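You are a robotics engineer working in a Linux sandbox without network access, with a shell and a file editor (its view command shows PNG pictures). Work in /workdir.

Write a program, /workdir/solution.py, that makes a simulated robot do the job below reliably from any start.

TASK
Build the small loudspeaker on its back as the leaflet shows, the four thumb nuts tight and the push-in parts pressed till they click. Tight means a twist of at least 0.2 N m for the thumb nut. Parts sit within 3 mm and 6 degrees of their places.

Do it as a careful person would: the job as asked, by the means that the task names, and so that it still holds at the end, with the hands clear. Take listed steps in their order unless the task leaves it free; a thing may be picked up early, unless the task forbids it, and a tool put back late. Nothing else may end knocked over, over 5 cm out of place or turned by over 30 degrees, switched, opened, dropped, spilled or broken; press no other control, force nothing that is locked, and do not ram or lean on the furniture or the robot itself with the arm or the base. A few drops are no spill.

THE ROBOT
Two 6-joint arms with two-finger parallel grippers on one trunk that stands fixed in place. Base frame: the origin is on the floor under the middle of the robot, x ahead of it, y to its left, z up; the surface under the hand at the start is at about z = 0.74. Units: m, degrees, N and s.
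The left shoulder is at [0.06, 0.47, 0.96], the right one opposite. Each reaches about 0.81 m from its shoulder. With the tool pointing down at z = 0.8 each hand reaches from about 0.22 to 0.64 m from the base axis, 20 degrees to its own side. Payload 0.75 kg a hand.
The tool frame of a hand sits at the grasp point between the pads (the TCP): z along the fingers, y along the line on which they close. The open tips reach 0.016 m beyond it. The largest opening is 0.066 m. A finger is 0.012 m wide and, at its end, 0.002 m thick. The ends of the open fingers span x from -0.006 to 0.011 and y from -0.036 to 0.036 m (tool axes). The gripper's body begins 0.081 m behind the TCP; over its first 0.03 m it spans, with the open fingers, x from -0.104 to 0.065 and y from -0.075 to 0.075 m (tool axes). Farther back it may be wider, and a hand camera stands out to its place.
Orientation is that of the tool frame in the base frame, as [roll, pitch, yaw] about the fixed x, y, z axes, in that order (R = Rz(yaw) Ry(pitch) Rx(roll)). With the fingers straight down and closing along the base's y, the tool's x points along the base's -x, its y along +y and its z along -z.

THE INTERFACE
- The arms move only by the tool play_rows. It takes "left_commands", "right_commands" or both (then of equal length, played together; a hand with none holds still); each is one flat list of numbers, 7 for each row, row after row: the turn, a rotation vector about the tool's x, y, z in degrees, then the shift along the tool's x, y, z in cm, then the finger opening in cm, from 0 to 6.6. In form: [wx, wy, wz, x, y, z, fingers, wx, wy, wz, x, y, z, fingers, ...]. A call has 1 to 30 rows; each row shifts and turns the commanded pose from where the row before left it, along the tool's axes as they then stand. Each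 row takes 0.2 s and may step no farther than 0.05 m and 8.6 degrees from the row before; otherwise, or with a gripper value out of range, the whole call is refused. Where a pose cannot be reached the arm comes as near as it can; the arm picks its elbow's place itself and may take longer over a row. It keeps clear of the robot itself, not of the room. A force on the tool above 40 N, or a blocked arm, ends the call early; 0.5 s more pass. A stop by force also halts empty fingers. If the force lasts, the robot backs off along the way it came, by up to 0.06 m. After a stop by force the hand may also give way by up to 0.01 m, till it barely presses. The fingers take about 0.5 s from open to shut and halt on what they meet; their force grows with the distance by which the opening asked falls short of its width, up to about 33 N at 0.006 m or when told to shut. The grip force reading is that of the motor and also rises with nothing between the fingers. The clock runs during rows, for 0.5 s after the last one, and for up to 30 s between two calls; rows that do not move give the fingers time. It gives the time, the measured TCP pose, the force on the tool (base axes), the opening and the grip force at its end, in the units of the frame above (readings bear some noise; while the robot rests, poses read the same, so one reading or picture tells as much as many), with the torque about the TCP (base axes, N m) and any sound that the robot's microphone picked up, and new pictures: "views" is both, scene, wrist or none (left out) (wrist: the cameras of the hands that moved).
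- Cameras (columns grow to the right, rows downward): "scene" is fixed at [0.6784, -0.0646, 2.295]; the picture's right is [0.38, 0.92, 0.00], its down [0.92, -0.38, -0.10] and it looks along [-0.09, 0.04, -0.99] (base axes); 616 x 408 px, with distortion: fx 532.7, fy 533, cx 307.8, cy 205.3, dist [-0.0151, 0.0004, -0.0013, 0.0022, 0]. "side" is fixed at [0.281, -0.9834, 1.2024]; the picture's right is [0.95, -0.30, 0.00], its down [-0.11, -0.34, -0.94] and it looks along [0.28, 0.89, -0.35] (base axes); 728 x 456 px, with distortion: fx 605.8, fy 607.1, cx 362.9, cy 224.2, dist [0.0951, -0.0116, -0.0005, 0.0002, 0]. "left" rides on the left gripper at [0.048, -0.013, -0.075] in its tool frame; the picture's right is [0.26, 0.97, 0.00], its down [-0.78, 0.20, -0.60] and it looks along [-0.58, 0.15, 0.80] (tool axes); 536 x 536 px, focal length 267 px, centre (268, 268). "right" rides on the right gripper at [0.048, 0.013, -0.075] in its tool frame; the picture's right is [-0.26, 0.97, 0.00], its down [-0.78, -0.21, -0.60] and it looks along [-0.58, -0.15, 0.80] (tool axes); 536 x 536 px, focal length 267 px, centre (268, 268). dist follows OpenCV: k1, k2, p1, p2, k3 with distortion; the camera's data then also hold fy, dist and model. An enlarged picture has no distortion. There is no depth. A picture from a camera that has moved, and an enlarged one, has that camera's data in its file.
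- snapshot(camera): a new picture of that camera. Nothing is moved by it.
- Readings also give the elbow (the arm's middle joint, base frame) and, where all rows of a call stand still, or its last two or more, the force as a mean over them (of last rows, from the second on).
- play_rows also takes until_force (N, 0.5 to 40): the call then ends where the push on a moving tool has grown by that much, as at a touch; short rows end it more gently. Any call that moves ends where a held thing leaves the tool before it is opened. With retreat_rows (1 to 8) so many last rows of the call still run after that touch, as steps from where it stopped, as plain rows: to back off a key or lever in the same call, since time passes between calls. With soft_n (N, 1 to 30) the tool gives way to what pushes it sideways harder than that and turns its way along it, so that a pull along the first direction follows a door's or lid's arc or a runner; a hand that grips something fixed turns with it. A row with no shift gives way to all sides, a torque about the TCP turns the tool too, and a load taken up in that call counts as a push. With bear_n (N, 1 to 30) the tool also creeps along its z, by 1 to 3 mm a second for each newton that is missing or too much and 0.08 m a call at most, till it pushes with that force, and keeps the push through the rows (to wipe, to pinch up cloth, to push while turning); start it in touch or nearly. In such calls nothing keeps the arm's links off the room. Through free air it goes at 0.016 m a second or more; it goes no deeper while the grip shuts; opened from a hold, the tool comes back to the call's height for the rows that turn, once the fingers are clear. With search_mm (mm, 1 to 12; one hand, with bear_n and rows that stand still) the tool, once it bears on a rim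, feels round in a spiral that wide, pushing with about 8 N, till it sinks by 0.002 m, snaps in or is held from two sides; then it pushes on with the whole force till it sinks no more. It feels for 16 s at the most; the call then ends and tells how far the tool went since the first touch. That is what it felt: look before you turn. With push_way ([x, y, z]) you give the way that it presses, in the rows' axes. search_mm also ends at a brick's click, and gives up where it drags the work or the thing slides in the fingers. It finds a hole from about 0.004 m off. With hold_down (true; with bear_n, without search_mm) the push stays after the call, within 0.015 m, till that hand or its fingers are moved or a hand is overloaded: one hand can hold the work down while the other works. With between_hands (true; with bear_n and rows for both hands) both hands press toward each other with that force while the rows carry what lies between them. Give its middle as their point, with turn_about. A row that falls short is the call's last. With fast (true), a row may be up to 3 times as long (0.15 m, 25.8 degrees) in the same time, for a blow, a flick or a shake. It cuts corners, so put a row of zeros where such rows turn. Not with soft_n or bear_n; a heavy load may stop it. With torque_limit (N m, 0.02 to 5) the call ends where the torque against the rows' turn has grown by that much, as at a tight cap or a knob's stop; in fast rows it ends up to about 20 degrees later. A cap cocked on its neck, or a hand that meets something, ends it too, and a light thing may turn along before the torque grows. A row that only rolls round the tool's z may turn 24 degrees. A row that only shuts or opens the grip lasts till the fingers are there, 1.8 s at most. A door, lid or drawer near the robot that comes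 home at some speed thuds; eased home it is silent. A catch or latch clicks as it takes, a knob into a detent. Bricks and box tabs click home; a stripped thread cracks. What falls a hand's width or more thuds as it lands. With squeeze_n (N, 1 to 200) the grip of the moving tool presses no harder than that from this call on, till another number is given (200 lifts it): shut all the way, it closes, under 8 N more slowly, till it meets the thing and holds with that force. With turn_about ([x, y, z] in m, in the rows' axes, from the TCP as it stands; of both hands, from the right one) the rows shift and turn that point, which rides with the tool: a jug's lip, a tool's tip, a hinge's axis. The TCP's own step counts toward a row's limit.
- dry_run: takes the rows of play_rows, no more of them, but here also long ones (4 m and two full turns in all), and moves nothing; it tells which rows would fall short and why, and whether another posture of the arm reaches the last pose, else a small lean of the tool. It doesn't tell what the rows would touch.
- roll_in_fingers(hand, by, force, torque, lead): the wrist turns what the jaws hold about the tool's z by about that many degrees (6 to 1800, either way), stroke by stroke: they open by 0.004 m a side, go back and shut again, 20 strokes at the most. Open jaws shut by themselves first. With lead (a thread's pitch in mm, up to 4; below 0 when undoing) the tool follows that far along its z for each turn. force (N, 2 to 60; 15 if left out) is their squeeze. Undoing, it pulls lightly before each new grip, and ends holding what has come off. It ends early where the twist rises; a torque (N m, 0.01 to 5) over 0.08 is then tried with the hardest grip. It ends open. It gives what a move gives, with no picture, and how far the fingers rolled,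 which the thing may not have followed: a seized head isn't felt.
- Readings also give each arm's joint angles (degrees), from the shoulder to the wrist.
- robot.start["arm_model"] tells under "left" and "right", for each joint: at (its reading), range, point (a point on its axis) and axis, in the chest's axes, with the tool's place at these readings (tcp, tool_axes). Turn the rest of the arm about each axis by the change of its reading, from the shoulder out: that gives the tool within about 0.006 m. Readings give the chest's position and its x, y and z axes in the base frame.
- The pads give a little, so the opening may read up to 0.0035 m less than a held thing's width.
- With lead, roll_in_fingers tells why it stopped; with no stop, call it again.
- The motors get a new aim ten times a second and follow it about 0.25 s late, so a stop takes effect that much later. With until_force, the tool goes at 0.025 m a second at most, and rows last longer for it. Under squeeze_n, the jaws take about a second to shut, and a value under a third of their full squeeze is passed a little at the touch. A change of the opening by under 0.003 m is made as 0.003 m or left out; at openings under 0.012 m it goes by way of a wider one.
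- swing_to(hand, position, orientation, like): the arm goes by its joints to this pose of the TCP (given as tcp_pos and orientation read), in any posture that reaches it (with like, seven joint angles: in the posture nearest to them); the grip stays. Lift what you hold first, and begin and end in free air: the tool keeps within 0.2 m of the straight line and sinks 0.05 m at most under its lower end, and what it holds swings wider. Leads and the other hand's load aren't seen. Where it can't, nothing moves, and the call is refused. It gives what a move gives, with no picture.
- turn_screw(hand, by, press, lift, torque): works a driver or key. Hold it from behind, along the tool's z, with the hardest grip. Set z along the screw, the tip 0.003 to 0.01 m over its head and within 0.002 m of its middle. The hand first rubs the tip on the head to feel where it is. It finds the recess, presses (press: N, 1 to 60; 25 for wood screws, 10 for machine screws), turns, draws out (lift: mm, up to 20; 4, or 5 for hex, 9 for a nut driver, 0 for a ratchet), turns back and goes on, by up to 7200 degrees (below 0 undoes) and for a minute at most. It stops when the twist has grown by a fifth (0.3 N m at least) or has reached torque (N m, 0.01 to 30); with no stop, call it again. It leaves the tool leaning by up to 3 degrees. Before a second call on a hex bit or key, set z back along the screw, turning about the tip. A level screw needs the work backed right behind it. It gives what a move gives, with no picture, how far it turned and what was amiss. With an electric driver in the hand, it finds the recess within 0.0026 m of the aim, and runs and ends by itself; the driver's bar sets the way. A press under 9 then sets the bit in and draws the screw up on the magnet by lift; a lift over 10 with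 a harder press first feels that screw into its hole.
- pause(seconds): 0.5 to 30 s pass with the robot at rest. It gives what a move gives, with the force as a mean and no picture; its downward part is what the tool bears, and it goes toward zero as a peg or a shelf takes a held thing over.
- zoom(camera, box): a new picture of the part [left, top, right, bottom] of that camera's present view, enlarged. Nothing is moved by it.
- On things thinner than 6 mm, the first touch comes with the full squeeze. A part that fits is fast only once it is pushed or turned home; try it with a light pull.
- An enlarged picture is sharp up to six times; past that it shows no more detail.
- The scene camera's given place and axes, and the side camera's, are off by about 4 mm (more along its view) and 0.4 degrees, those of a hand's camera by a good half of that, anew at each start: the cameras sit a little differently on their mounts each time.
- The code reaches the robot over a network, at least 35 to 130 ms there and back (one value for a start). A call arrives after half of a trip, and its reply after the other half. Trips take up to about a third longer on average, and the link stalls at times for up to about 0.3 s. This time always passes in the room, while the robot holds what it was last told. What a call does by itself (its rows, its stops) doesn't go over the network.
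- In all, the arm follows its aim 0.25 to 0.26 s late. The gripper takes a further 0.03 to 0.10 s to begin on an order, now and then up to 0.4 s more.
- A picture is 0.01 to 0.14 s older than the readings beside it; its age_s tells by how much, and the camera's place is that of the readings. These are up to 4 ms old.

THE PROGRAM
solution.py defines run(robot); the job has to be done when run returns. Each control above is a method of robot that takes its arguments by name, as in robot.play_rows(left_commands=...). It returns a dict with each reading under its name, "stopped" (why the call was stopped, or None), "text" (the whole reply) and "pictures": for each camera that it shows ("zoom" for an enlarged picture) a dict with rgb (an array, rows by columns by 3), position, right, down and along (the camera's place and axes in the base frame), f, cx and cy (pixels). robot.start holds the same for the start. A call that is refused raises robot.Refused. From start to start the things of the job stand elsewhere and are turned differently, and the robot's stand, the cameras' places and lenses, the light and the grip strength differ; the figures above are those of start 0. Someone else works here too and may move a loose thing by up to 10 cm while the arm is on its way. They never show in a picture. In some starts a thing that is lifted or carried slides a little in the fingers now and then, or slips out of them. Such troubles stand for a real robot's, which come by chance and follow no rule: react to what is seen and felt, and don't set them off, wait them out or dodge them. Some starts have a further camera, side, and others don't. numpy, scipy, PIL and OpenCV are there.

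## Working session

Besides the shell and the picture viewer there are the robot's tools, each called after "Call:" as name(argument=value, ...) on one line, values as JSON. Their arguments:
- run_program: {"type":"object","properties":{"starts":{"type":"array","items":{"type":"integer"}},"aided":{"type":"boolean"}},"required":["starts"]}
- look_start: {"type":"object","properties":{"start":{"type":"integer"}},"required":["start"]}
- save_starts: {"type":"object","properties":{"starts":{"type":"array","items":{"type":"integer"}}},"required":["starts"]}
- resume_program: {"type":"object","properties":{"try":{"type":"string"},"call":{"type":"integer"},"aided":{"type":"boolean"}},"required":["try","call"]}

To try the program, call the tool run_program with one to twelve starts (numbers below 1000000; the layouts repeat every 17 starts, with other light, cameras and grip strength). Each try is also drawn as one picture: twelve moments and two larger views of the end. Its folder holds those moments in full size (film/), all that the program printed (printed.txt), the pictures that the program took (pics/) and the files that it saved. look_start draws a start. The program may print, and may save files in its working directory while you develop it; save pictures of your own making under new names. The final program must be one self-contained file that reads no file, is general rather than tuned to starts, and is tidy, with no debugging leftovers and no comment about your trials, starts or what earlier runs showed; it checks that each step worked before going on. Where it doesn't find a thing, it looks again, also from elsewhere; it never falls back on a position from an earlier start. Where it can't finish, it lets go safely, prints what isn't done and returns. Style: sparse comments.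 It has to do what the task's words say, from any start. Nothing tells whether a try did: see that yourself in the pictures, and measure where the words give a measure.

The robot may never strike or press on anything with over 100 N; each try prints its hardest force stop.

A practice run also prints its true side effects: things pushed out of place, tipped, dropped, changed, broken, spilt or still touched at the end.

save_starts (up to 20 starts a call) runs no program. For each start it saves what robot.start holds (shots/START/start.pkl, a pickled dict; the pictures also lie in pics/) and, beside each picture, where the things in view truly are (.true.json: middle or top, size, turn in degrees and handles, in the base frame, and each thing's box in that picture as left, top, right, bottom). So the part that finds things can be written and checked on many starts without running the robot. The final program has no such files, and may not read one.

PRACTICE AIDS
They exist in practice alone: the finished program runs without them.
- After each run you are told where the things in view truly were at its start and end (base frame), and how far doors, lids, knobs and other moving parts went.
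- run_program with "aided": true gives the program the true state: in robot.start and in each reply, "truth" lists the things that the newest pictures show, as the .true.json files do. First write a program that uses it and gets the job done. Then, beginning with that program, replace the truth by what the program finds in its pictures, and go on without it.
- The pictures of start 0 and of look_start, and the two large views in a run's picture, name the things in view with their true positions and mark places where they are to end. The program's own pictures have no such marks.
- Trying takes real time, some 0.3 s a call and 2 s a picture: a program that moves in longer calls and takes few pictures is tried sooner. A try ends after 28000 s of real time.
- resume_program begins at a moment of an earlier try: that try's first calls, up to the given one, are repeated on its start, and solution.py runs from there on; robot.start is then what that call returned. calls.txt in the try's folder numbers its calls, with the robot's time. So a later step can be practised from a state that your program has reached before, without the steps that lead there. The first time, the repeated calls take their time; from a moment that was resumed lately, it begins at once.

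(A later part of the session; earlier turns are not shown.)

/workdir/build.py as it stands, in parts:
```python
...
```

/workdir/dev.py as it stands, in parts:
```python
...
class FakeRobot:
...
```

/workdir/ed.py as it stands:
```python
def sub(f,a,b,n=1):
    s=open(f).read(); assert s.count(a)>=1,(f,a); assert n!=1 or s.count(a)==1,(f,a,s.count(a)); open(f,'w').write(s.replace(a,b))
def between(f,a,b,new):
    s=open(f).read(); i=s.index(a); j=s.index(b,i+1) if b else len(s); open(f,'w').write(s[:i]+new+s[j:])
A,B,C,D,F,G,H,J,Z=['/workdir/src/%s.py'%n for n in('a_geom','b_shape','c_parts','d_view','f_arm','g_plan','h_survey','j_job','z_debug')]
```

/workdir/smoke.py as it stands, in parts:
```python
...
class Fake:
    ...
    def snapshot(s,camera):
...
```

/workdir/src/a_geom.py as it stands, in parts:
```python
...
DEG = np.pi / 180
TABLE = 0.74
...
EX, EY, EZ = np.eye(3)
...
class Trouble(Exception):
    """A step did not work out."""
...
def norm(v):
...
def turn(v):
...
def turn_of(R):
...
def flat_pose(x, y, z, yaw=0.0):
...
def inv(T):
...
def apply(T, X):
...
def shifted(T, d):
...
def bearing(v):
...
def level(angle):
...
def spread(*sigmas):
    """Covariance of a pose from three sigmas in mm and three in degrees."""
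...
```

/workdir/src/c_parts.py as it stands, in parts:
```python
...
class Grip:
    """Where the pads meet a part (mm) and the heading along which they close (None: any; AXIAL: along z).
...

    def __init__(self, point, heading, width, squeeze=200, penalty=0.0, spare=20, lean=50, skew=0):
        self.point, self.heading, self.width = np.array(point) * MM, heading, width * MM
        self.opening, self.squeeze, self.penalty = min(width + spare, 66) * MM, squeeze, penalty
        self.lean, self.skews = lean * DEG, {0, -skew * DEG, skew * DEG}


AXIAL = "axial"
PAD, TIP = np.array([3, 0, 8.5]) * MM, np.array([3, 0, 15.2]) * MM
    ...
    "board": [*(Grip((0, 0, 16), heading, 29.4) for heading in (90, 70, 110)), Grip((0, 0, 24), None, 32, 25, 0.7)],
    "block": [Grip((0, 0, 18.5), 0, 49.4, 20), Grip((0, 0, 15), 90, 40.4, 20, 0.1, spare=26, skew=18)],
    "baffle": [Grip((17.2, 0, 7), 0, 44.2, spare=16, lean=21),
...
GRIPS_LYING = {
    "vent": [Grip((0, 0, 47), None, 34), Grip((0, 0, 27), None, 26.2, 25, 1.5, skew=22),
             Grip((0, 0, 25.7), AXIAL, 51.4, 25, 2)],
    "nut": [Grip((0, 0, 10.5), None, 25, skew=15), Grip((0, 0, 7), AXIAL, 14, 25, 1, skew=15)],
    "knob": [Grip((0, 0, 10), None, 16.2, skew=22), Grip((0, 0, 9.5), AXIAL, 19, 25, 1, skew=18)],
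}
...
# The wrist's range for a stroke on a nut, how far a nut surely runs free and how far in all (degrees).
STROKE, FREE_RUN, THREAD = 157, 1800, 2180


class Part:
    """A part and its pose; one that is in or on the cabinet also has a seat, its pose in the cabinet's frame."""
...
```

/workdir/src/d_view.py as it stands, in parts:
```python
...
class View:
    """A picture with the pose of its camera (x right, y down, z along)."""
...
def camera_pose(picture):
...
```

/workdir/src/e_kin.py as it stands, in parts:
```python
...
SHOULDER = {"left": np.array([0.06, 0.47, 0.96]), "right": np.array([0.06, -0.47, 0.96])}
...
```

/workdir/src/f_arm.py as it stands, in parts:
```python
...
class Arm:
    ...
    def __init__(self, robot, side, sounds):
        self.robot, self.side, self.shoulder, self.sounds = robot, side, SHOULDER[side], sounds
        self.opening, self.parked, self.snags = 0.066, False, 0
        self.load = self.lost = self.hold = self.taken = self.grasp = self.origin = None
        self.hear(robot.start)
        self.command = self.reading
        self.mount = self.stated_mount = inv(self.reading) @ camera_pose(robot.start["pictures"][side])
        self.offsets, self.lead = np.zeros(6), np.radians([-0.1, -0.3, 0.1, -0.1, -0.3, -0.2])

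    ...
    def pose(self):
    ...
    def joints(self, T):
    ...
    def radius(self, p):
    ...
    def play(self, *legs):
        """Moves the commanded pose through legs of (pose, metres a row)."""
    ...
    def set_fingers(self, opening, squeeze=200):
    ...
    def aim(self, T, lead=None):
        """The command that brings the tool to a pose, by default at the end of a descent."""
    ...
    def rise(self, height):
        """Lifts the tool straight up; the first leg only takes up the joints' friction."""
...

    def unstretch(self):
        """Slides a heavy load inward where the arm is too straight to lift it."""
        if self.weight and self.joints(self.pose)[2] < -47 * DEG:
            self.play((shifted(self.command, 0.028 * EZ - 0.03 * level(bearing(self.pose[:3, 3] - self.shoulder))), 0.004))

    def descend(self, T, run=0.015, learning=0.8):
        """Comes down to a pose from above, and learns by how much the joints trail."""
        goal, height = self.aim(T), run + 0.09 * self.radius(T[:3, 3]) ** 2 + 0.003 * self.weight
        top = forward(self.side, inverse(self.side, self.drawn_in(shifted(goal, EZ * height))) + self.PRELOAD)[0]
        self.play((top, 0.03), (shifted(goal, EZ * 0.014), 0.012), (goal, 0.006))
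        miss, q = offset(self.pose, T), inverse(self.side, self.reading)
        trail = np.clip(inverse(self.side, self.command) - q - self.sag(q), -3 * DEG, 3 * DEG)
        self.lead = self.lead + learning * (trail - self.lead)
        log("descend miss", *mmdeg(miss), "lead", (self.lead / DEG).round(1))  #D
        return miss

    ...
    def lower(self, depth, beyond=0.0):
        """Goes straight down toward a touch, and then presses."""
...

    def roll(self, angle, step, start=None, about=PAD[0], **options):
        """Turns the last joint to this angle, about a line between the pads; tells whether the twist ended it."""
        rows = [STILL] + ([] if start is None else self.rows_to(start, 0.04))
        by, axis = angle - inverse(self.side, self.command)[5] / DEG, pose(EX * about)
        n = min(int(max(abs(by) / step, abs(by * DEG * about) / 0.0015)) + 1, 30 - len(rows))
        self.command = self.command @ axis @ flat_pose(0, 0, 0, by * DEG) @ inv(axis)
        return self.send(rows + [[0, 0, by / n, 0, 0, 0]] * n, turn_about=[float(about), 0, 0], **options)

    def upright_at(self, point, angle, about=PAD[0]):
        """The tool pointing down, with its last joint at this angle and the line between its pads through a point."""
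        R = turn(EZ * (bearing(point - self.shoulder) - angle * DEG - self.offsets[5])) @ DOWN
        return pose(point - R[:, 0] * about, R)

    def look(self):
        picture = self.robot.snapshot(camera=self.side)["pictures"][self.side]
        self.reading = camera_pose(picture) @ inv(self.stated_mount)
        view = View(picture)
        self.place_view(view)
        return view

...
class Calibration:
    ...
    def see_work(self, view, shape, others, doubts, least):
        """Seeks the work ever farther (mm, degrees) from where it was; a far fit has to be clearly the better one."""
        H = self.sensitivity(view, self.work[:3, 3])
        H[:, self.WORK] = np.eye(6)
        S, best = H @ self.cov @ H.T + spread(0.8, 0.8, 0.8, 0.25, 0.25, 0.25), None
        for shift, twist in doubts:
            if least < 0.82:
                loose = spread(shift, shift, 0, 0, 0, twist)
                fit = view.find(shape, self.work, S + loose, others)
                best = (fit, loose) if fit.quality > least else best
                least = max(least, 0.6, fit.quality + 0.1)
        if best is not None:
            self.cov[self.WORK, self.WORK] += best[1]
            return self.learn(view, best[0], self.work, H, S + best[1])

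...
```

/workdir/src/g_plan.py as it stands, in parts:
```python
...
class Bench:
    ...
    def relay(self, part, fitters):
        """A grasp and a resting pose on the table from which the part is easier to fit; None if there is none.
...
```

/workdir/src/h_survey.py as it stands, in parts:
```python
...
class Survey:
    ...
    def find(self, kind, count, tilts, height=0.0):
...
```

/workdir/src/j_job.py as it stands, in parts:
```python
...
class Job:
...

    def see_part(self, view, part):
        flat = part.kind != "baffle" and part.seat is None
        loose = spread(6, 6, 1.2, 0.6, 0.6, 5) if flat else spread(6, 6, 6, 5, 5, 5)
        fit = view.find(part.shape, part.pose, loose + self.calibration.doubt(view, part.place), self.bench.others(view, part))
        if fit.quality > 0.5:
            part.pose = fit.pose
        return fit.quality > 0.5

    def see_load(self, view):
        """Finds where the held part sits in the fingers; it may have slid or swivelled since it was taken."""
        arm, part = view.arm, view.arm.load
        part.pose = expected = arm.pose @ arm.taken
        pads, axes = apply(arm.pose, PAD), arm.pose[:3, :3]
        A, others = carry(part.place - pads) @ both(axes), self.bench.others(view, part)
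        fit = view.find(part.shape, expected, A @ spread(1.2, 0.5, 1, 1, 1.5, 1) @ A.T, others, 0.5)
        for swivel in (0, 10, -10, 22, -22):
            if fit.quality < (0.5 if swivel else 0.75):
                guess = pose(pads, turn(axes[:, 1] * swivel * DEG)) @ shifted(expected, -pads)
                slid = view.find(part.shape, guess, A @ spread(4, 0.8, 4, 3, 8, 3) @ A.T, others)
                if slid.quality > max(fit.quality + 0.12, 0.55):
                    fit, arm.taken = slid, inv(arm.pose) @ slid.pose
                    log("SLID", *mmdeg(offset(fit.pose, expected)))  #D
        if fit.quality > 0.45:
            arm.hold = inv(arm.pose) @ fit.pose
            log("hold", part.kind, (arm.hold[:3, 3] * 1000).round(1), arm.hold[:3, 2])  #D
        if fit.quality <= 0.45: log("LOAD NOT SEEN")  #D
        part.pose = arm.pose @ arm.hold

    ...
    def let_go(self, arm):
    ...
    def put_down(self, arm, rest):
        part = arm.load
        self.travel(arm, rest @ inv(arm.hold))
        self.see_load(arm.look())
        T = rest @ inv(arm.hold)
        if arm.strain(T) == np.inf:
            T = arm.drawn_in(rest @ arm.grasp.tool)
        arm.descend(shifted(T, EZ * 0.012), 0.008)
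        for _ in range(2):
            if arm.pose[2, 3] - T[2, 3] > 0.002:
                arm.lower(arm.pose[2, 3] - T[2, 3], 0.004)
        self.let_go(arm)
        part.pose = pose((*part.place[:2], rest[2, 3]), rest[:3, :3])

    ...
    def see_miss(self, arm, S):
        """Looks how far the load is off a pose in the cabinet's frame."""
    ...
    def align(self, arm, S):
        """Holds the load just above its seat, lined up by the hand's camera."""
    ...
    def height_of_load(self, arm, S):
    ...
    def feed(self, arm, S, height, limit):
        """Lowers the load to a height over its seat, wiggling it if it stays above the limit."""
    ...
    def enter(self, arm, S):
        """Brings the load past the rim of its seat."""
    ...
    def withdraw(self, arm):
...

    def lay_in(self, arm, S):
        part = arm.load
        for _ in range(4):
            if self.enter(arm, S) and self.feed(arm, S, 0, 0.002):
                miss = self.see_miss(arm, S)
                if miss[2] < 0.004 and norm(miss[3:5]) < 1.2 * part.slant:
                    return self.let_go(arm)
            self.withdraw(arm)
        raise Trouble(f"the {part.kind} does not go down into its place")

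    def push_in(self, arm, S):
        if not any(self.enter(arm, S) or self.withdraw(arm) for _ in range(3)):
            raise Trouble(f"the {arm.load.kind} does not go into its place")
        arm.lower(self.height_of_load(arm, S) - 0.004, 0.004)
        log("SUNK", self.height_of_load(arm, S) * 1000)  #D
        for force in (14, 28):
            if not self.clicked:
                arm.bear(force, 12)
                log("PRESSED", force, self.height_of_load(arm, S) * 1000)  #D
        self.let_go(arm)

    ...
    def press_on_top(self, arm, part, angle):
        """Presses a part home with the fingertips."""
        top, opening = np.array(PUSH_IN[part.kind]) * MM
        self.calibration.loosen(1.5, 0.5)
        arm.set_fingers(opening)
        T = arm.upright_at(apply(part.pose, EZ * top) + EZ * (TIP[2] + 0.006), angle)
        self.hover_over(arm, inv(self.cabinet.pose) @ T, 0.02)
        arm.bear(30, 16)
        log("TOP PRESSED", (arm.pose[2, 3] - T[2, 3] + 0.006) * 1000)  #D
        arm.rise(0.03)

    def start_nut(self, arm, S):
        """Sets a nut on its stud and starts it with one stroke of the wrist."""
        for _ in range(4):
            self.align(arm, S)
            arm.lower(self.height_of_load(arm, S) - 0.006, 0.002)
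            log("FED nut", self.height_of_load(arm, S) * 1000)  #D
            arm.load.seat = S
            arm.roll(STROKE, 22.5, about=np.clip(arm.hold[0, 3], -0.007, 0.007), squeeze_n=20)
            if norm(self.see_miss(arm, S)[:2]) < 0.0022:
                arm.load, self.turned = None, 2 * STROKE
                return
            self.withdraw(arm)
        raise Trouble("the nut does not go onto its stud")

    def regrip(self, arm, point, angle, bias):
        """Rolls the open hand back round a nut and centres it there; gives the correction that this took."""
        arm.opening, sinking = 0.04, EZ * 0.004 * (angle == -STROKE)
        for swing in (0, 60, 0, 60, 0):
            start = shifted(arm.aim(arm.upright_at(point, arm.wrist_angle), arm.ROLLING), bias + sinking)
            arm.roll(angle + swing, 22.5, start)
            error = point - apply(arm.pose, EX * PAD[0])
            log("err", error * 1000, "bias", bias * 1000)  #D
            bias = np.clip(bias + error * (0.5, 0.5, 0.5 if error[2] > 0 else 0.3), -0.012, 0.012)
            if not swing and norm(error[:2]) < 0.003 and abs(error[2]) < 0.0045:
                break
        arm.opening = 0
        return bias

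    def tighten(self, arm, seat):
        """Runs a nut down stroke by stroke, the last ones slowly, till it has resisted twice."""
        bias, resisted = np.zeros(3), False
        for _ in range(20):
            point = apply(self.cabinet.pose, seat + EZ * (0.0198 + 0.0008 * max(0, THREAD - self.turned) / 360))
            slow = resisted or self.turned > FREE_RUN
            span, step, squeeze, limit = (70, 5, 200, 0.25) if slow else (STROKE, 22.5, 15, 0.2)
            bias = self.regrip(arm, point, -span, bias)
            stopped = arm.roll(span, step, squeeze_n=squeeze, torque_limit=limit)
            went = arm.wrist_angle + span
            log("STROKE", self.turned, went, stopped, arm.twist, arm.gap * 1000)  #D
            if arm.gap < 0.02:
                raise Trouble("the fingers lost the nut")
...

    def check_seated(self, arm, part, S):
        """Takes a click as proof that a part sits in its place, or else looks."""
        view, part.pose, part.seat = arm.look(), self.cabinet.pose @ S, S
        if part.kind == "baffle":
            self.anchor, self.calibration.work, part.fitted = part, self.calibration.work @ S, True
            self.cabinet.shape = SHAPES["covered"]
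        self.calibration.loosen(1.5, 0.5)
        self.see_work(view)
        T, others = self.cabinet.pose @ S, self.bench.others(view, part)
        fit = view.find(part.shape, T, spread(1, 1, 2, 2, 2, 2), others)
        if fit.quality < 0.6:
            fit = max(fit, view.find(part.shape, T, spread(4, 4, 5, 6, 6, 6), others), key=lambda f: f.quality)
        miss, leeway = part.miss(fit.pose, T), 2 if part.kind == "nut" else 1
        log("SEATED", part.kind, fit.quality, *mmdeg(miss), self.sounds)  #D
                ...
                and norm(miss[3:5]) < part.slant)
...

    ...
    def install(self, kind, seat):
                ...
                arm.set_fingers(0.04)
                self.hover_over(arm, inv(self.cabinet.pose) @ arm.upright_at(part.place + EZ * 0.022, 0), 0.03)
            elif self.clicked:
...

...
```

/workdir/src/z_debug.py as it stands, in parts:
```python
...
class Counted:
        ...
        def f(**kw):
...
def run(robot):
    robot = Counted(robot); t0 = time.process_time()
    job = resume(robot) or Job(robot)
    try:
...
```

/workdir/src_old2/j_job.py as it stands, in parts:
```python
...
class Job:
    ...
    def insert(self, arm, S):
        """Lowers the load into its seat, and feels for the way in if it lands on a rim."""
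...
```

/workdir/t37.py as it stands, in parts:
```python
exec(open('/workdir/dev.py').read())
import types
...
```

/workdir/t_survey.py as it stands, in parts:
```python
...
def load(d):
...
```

```bash
cd /workdir; cat > /tmp/e1.py <<'E'
import sys; sys.path.insert(0,'/workdir')
from ed import *
# one source for the tool's pose
sub(F,'''        picture = self.robot.snapshot(camera=self.side)["pictures"][self.side]
        self.reading = camera_pose(picture) @ inv(self.stated_mount)
        view = View(picture)
''','''        view = View(self.robot.snapshot(camera=self.side)["pictures"][self.side])
''')
sub(F,'''        self.mount = self.stated_mount = inv(self.reading) @ camera_pose(robot.start["pictures"][side])
''','''        self.mount = inv(self.reading) @ camera_pose(robot.start["pictures"][side])
        self.stated_mount = self.mount  #D
''')
between(F,'    def unstretch(self):','    def descend(','''    def unstretch(self):
        """Slides a heavy load inward where the arm is too far out to lift it."""
        here = self.pose
        excess = max(self.radius(here[:3, 3]) - 0.68 + 0.007 * self.weight, 0.03 * (self.joints(here)[2] < -47 * DEG))
        if self.weight and excess > 0.005:
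            inward = -level(bearing(here[:3, 3] - self.shoulder))
            self.play((self.aim(shifted(here, inward * excess), self.RISING / 2), 0.004))

''')
sub(F,'''        S, best = H @ self.cov @ H.T + spread(0.8, 0.8, 0.8, 0.25, 0.25, 0.25), None
''','''        sag = 0.6 * view.arm.weight if view.arm else 0
        S, best = H @ self.cov @ H.T + spread(0.8, 0.8, 0.8 + sag, 0.25, 0.25, 0.25), None
''')
sub(F,'def roll(self, angle, step, start=None, about=PAD[0], **options):','def roll(self, angle, step, start=None, about=0.0, **options):')
sub(F,'def upright_at(self, point, angle, about=PAD[0]):','def upright_at(self, point, angle, about=0.0):')
between(J,'    def see_part(self, view, part):','    def see_load(','''    def see_part(self, view, part):
        flat, others = part.kind != "baffle" and part.seat is None, self.bench.others(view, part)
        doubt = spread(6, 6, 1.2, 0.6, 0.6, 5) if flat else spread(6, 6, 6, 5, 5, 5)
        doubt += self.calibration.doubt(view, part.place)
        fit = view.find(part.shape, part.pose, doubt, others)
        start = shifted(fit.pose, EZ * 0.006)  # the baffle may lie on its rest
        for _ in range(4):
            if part.kind == "baffle" and fit.quality < 0.78:
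                again = view.fit(part.shape, part.pose, doubt, others, start, 16)
                fit, start = max(fit, again, key=lambda f: f.quality), again.pose
                log("POLISHED", again.quality)  #D
        if fit.quality > 0.5:
            part.pose = fit.pose
        return fit.quality > 0.5

''')
sub(J,'''                arm.lower(arm.pose[2, 3] - T[2, 3], 0.004)
        self.let_go(arm)
''','''                arm.lower(arm.pose[2, 3] - T[2, 3], 0.011 * arm.radius(T[:3, 3]) ** 2)
        self.let_go(arm)
''')
between(J,'    def lay_in(self, arm, S):','    def push_in(','''    def lay_in(self, arm, S):
        """Lowers a part into its place; the baffle, once it is on the studs, sinks the last bit by itself."""
        part, leeway = arm.load, 0.006 * (arm.load.kind == "baffle")
        for k in range(4):
            if self.enter(arm, S):
                self.feed(arm, S, 0, 0.002 + leeway / 2)
                miss = self.see_miss(arm, S)
                if miss[2] < 0.0013 + leeway + 0.0006 * k and norm(miss[3:5]) < 1.2 * part.slant:
                    return self.let_go(arm)
            self.withdraw(arm)
        raise Trouble(f"the {part.kind} does not go down into its place")

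''')
sub(J,'T = arm.upright_at(apply(part.pose, EZ * top) + EZ * (TIP[2] + 0.006), angle)','T = arm.upright_at(apply(part.pose, EZ * top) + EZ * (TIP[2] + 0.006), angle, TIP[0])')
between(J,'    def start_nut(self, arm, S):','    def check_seated(','''    def start_nut(self, arm, S):
        """Sets a nut on its stud and starts it with one stroke of the wrist."""
        for _ in range(4):
            self.align(arm, S)
            arm.lower(self.height_of_load(arm, S) - 0.006, 0.002)
            log("FED nut", self.height_of_load(arm, S) * 1000)  #D
            arm.load.seat, about = S, np.clip(arm.hold[0, 3], -0.007, 0.007)
            arm.roll(STROKE, 22.5, about=about, squeeze_n=20)
            arm.play((arm.aim(arm.pose, arm.ROLLING), 0.03))
            if norm(self.see_miss(arm, S)[:2]) < 0.0038:
                arm.load, self.turned = None, 2 * STROKE
                return
            arm.roll(-STROKE - 8, 22.5, about=about)
            self.withdraw(arm)
        raise Trouble("the nut does not go onto its stud")

    def regrip(self, arm, point, angle, bias):
        """Rolls the open hand back round a nut and centres it there; gives the correction that this took."""
        arm.opening = 0.04
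        for swing in (0, 60, 0, 60, 0):
            start = shifted(arm.aim(arm.upright_at(point, arm.wrist_angle, AXIS), arm.ROLLING), bias)
            arm.roll(angle + swing, 22.5, start, AXIS)
            error = point - apply(arm.pose, EX * AXIS)
            log("err", error * 1000, "bias", bias * 1000)  #D
            bias = np.clip(bias + error * (0.5, 0.5, 0.4), -0.012, (0.012, 0.012, 0.006))
            if not swing and norm(error[:2]) < 0.003 and abs(error[2]) < 0.0045:
                break
        arm.opening = 0
        return bias

    def tighten(self, arm, seat):
        """Runs a nut down stroke by stroke, the last ones slowly, till it has resisted twice."""
        bias, resisted = np.zeros(3), False
        for _ in range(20):
            point = apply(self.cabinet.pose, seat + EZ * (0.0198 + 0.0008 * max(0, THREAD - self.turned) / 360))
            slow = resisted or self.turned > FREE_RUN
            span, step, squeeze, limit = (70, 5, 200, 0.25) if slow else (STROKE, 22.5, 15, 0.2)
            bias = self.regrip(arm, point, -span, bias)
            stopped = arm.roll(span, step, about=AXIS, squeeze_n=squeeze, torque_limit=limit)
            went = arm.wrist_angle + span
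            log("STROKE", self.turned, went, stopped, arm.twist, arm.gap * 1000)  #D
            if arm.gap < 0.02:
                raise Trouble("the fingers lost the nut")
            self.turned += went
            if stopped:
                arm.set_fingers(0.04)
                if resisted and went < 45:
                    return arm.rise(0.035)
                arm.swing(shifted(arm.upright_at(point, arm.wrist_angle, AXIS), bias), arm.ROLLING)
            resisted = stopped
        raise Trouble("the nut does not come tight")

''')
sub(J,'arm.upright_at(part.place + EZ * 0.022, 0), 0.03)','arm.upright_at(part.place + EZ * 0.022, 0, AXIS), 0.03)')
sub(J,'''        if fit.quality < 0.6:
            fit = max(fit, view.find(part.shape, T, spread(4, 4, 5, 6, 6, 6), others), key=lambda f: f.quality)
''','''        if fit.quality < (0.8 if part.kind == "block" else 0.6):
            fit = max(fit, view.find(part.shape, T, spread(4, 4, 5, 6, 6, 6), others), key=lambda f: f.quality)
''')
sub(C,'self.lean, self.skews = lean * DEG, {0, -skew * DEG, skew * DEG}','self.lean, self.skews = lean * DEG, np.radians([0, *skews, *(-a for a in skews)])')
sub(C,'spare=20, lean=50, skew=0):','spare=20, lean=50, skews=()):')
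sub(C,'spare=26, skew=18)]','spare=26, skews=(18, 34))]')
sub(C,'25, 1.5, skew=22),','25, 1.5, skews=(22, 36)),')
sub(C,'None, 25, skew=15), Grip((0, 0, 7), AXIAL, 14, 25, 1, skew=15)]','None, 25, skews=(15,)), Grip((0, 0, 7), AXIAL, 14, 25, 1, skews=(15,))]')
sub(C,'None, 16.2, skew=22), Grip((0, 0, 9.5), AXIAL, 19, 25, 1, skew=18)]','None, 16.2, skews=(22,)), Grip((0, 0, 9.5), AXIAL, 19, 25, 1, skews=(18,))]')
sub(C,'STROKE, FREE_RUN, THREAD = 157, 1800, 2180','STROKE, FREE_RUN, THREAD = 157, 1800, 2180\nAXIS = 0.0')
sub(Z,"    robot = Counted(robot); t0 = time.process_time()\n","    global AXIS\n    robot = Counted(robot); t0 = time.process_time(); AXIS = 0.0015 * (int(robot.start['left_tcp_pos'][0] * 1e4 + .5) % 2); log('AXIS', AXIS * 1000)\n")
E
python3 /tmp/e1.py; python3 build.py x0.py; cat dev.py | head -60; cat > t45.py <<'E'
"""how far out can each kind be fetched?"""
exec(open('t37.py').read().split("if __name__")[0])
log=lambda *a:None
R=FakeRobot(1); j=Job(R); B=j.bench
cab=Part('cabinet',flat_pose(.30,.02,TABLE,90*DEG)); j.cabinet=cab
for kind in sys.argv[1:]:
  for r in (.72,.735,.745,.755):
    out=[]
    for yaw in range(0,180 if kind=='vent' else 90,15 if kind!='vent' else 22):
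        p=SHOULDER['left']+level(-38*DEG)*r
        if kind=='vent': T=flat_pose(p[0],p[1],TABLE+.0148,yaw*DEG)@pose(R=turn(EY*85*DEG))@pose((0,0,-.0257))
        else: T=flat_pose(p[0],p[1],TABLE,yaw*DEG)
        part=Part(kind,T); B.parts=[cab,part]; plan=B.relay(part,j.arms)
        out.append('-' if plan is None else '%s%.0f/%.0f'%(plan[0].arm.side[0],plan[0].tilt/DEG,norm(turn_of(plan[0].taking[:3,:3].T@plan[0].tool[:3,:3]))/DEG))
        if part.round and kind!='vent': break
    print(kind,r,out,flush=True)
E
python3 t45.py block nut knob tweeter woofer board vent
```

```text
2066 lines
import pickle,json,glob,os,sys,time
for f in sorted(glob.glob('/workdir/src/[a-z]_*.py')): exec(open(f).read())
np.set_printoptions(precision=2, suppress=True, linewidth=200)
KIND={'speaker cabinet':'cabinet','damping block':'block','speaker baffle':'baffle','crossover board':'board','thumb nut':'nut','woofer':'woofer','tweeter':'tweeter','bass vent':'vent','level knob':'knob'}
def loadpic(f):
    p=json.load(open(f[:-3]+'json')); p['rgb']=cv2.imread(f)[:,:,::-1].copy(); return p
def truepose(t):
    k=KIND[t['name']]; c=np.array(t['centre'])
    if k=='vent' and t['tilt']>45:
        R=turn(EZ*(t['yaw']+180)*DEG)@turn(EY*t['tilt']*DEG); return pose(c-R[:,2]*.0255,R)
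    return flat_pose(c[0],c[1],c[2]-t['size'][2]/2 if k=='baffle' else t['foot_top_z'][0],t['yaw']*DEG)
def draw(v,items,scale=1,crop=None):
    im=cv2.resize(v.rgb.astype(np.uint8)[:,:,::-1],None,fx=scale,fy=scale,interpolation=cv2.INTER_CUBIC).copy()
    U=[]
    for shape,T,others in items:
        P,n,st=v.edges(shape,T,others)
        if len(P)==0: continue
        uv=v.project(apply(T,P))[0]; pl,di=v.candidates(uv,n,st,3,.7); ok=((np.abs(pl)<1.2)*di).max(1)>.2
        U.append((uv+.5)*scale)
        for u,o in zip((uv+.5)*scale-.5,ok): cv2.circle(im,tuple(int(x) for x in u*16),14,(0,255,0) if o else (255,0,255),-1,cv2.LINE_AA,4)
    if crop and not U: return cv2.resize(im,(crop,crop))
    if crop and U:
        U=np.vstack(U); c=(U.min(0)+U.max(0))/2; w=np.ptp(U,axis=0).max()*.6+10
        s=crop/2/w; im=cv2.warpAffine(im,np.array([[s,0,crop/2-s*c[0]],[0,s,crop/2-s*c[1]]]),(crop,crop),flags=cv2.INTER_AREA)
    return im
def sheet(ims,cols,out='/tmp/m.png'):
    h=max(i.shape[0] for i in ims); w=max(i.shape[1] for i in ims)
    M=np.zeros(((len(ims)+cols-1)//cols*h,cols*w,3),np.uint8)
    for k,i in enumerate(ims): r,c=divmod(k,cols); M[r*h:r*h+i.shape[0],c*w:c*w+i.shape[1]]=i
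    cv2.imwrite(out,M)
def tcp(r,h): return pose(r[h+'_tcp_pos'],Rotation.from_euler('xyz',r[h+'_orientation'],degrees=True).as_matrix())
def run_views(d):
    """yield (index, camera name, picture, last reading)"""
    L=pickle.load(open(d+'/log.pkl','rb')); fs=sorted(glob.glob(d+'/pics/*.png')); last=L[0][2]
    J={f:json.load(open(f[:-3]+'json')) for f in fs}
    for i,(n,kw,r) in enumerate(L):
        if 'left_tcp_pos' in r: last=r
        for c,p in r['pictures'].items():
            for f in fs:
                if f.endswith(c+'.png') and np.allclose(J[f]['position'],p['position']) and J[f]['cx']==p['cx'] and J[f]['age_s']==p['age_s']:
                    yield i,kw.get('camera',c),f,last,L[0][2]; break
from scipy.spatial import cKDTree
def bundle(kind,views,poses,cov,iters=(5,5,4,3,2,2),fixed=(),priors=None):
    par=dict(PAR[kind]); keys=[k for k in par if k not in fixed]; par0=dict(par); priors=priors or list(poses)
    for reach in iters:
        s=make(kind,par); S=[make(kind,{**par,k:par[k]+1e-3}) for k in keys]
        Hs=np.eye(len(keys))*.05; gs=np.array([par0[k]-par[k] for k in keys])*.05; Q=[]
        for i,v in enumerate(views):
            F=v.fit(s,priors[i],cov,start=poses[i],reach=4); T=poses[i]=F.pose; Q.append(F.quality)
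            P,n,st=v.edges(s,T)
            if len(P)<8: continue
            X=apply(T,P); pl,di=v.candidates(v.project(X)[0],n,st,int(reach*v.zoom+1),.7*v.zoom**.5)
            vote=di/(1+(pl/(reach*.5*v.zoom))**2)**2; k=vote.argmax(1); rows=np.arange(len(P)); miss=pl[rows,k]; w=vote[rows,k]
            J=v.jacobian(X,T[:3,3],n); eye=apply(inv(T),v.camera[:3,3]); pit=lambda p:4.0*norm(p-eye)/v.f
            idx=cKDTree(s.outline(eye,pit)[0]).query(P)[1]; N0=len(s.outline(eye,pit)[0])
            K=[]
            for s2 in S:
                O=s2.outline(eye,pit)[0]; dP=(O[idx] if len(O)==N0 else O[cKDTree(O).query(P)[1]])-P
                dP[np.linalg.norm(dP,axis=1)>5e-6]=0
                K.append(((dP/1e-3)@T[:3,:3].T*J[:,:3]).sum(1))
block 0.72 ['l-47/34', '-', '-', 'l-47/0', 'l-47/0', '-']
block 0.735 ['-', '-', '-', '-', '-', '-']
block 0.745 ['-', '-', '-', '-', '-', '-']
block 0.755 ['-', '-', '-', '-', '-', '-']
nut 0.72 ['l-47/0']
nut 0.735 ['-']
nut 0.745 ['-']
nut 0.755 ['-']
knob 0.72 ['l-47/0']
knob 0.735 ['-']
knob 0.745 ['-']
knob 0.755 ['-']
tweeter 0.72 ['l-47/0']
tweeter 0.735 ['-']
tweeter 0.745 ['-']
tweeter 0.755 ['-']
woofer 0.72 ['l-47/0']
woofer 0.735 ['l-47/0']
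woofer 0.745 ['-']
woofer 0.755 ['-']
board 0.72 ['l-47/0', 'l-47/0', 'l-47/0', 'l-47/0', 'l47/0', 'l47/0']
board 0.735 ['-', '-', '-', '-', '-', '-']
board 0.745 ['-', '-', '-', '-', '-', '-']
board 0.755 ['-', '-', '-', '-', '-', '-']
vent 0.72 ['l-47/36', '-', 'l-47/0', 'l-47/0', '-', 'l47/22', 'l41/0', 'l41/0', 'l47/22']
vent 0.735 ['-', '-', '-', '-', '-', '-', 'l41/0', 'l47/0', '-']
vent 0.745 ['-', '-', '-', '-', '-', '-', 'l47/0', 'l47/0', '-']
vent 0.755 ['-', '-', '-', '-', '-', '-', '-', '-', '-']
```

```bash
cd /workdir && ls && wc -l src/*
```

```text
build.py
crop.py
dev.py
dev_models.py
ed.py
lg.sh
lib0.py
mont.py
pics
runs
shots
showfits.py
sim_plan.py
smoke.py
solution.py
src
src_old1
src_old2
src_old3
src_old4
src_old5
start0
t1.py
t10.py
t11.py
t12.py
t13.py
t2.py
t20.py
t21.py
t22.py
t23.py
t24.py
t25.py
t26.py
t27.py
t28.py
t3.py
t30.py
t31.py
t32.py
t33.py
t34.py
t35.py
t36.py
t37.py
t38.py
t39.py
t4.py
t40.py
t41.py
t42.py
t43.py
t44.py
t45.py
t5.py
t6.py
t7.py
t8.py
t9.py
t_survey.py
tr.sh
x0.py
x1.py
x2.py
x3.py
x4.py
x5.py
x6.py
x7.py
x8.py
   117 src/a_geom.py
   106 src/b_shape.py
   181 src/c_parts.py
   163 src/d_view.py
    33 src/e_kin.py
   281 src/f_arm.py
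   290 src/g_plan.py
   204 src/h_survey.py
   610 src/j_job.py
    77 src/z_debug.py
  2062 total
```

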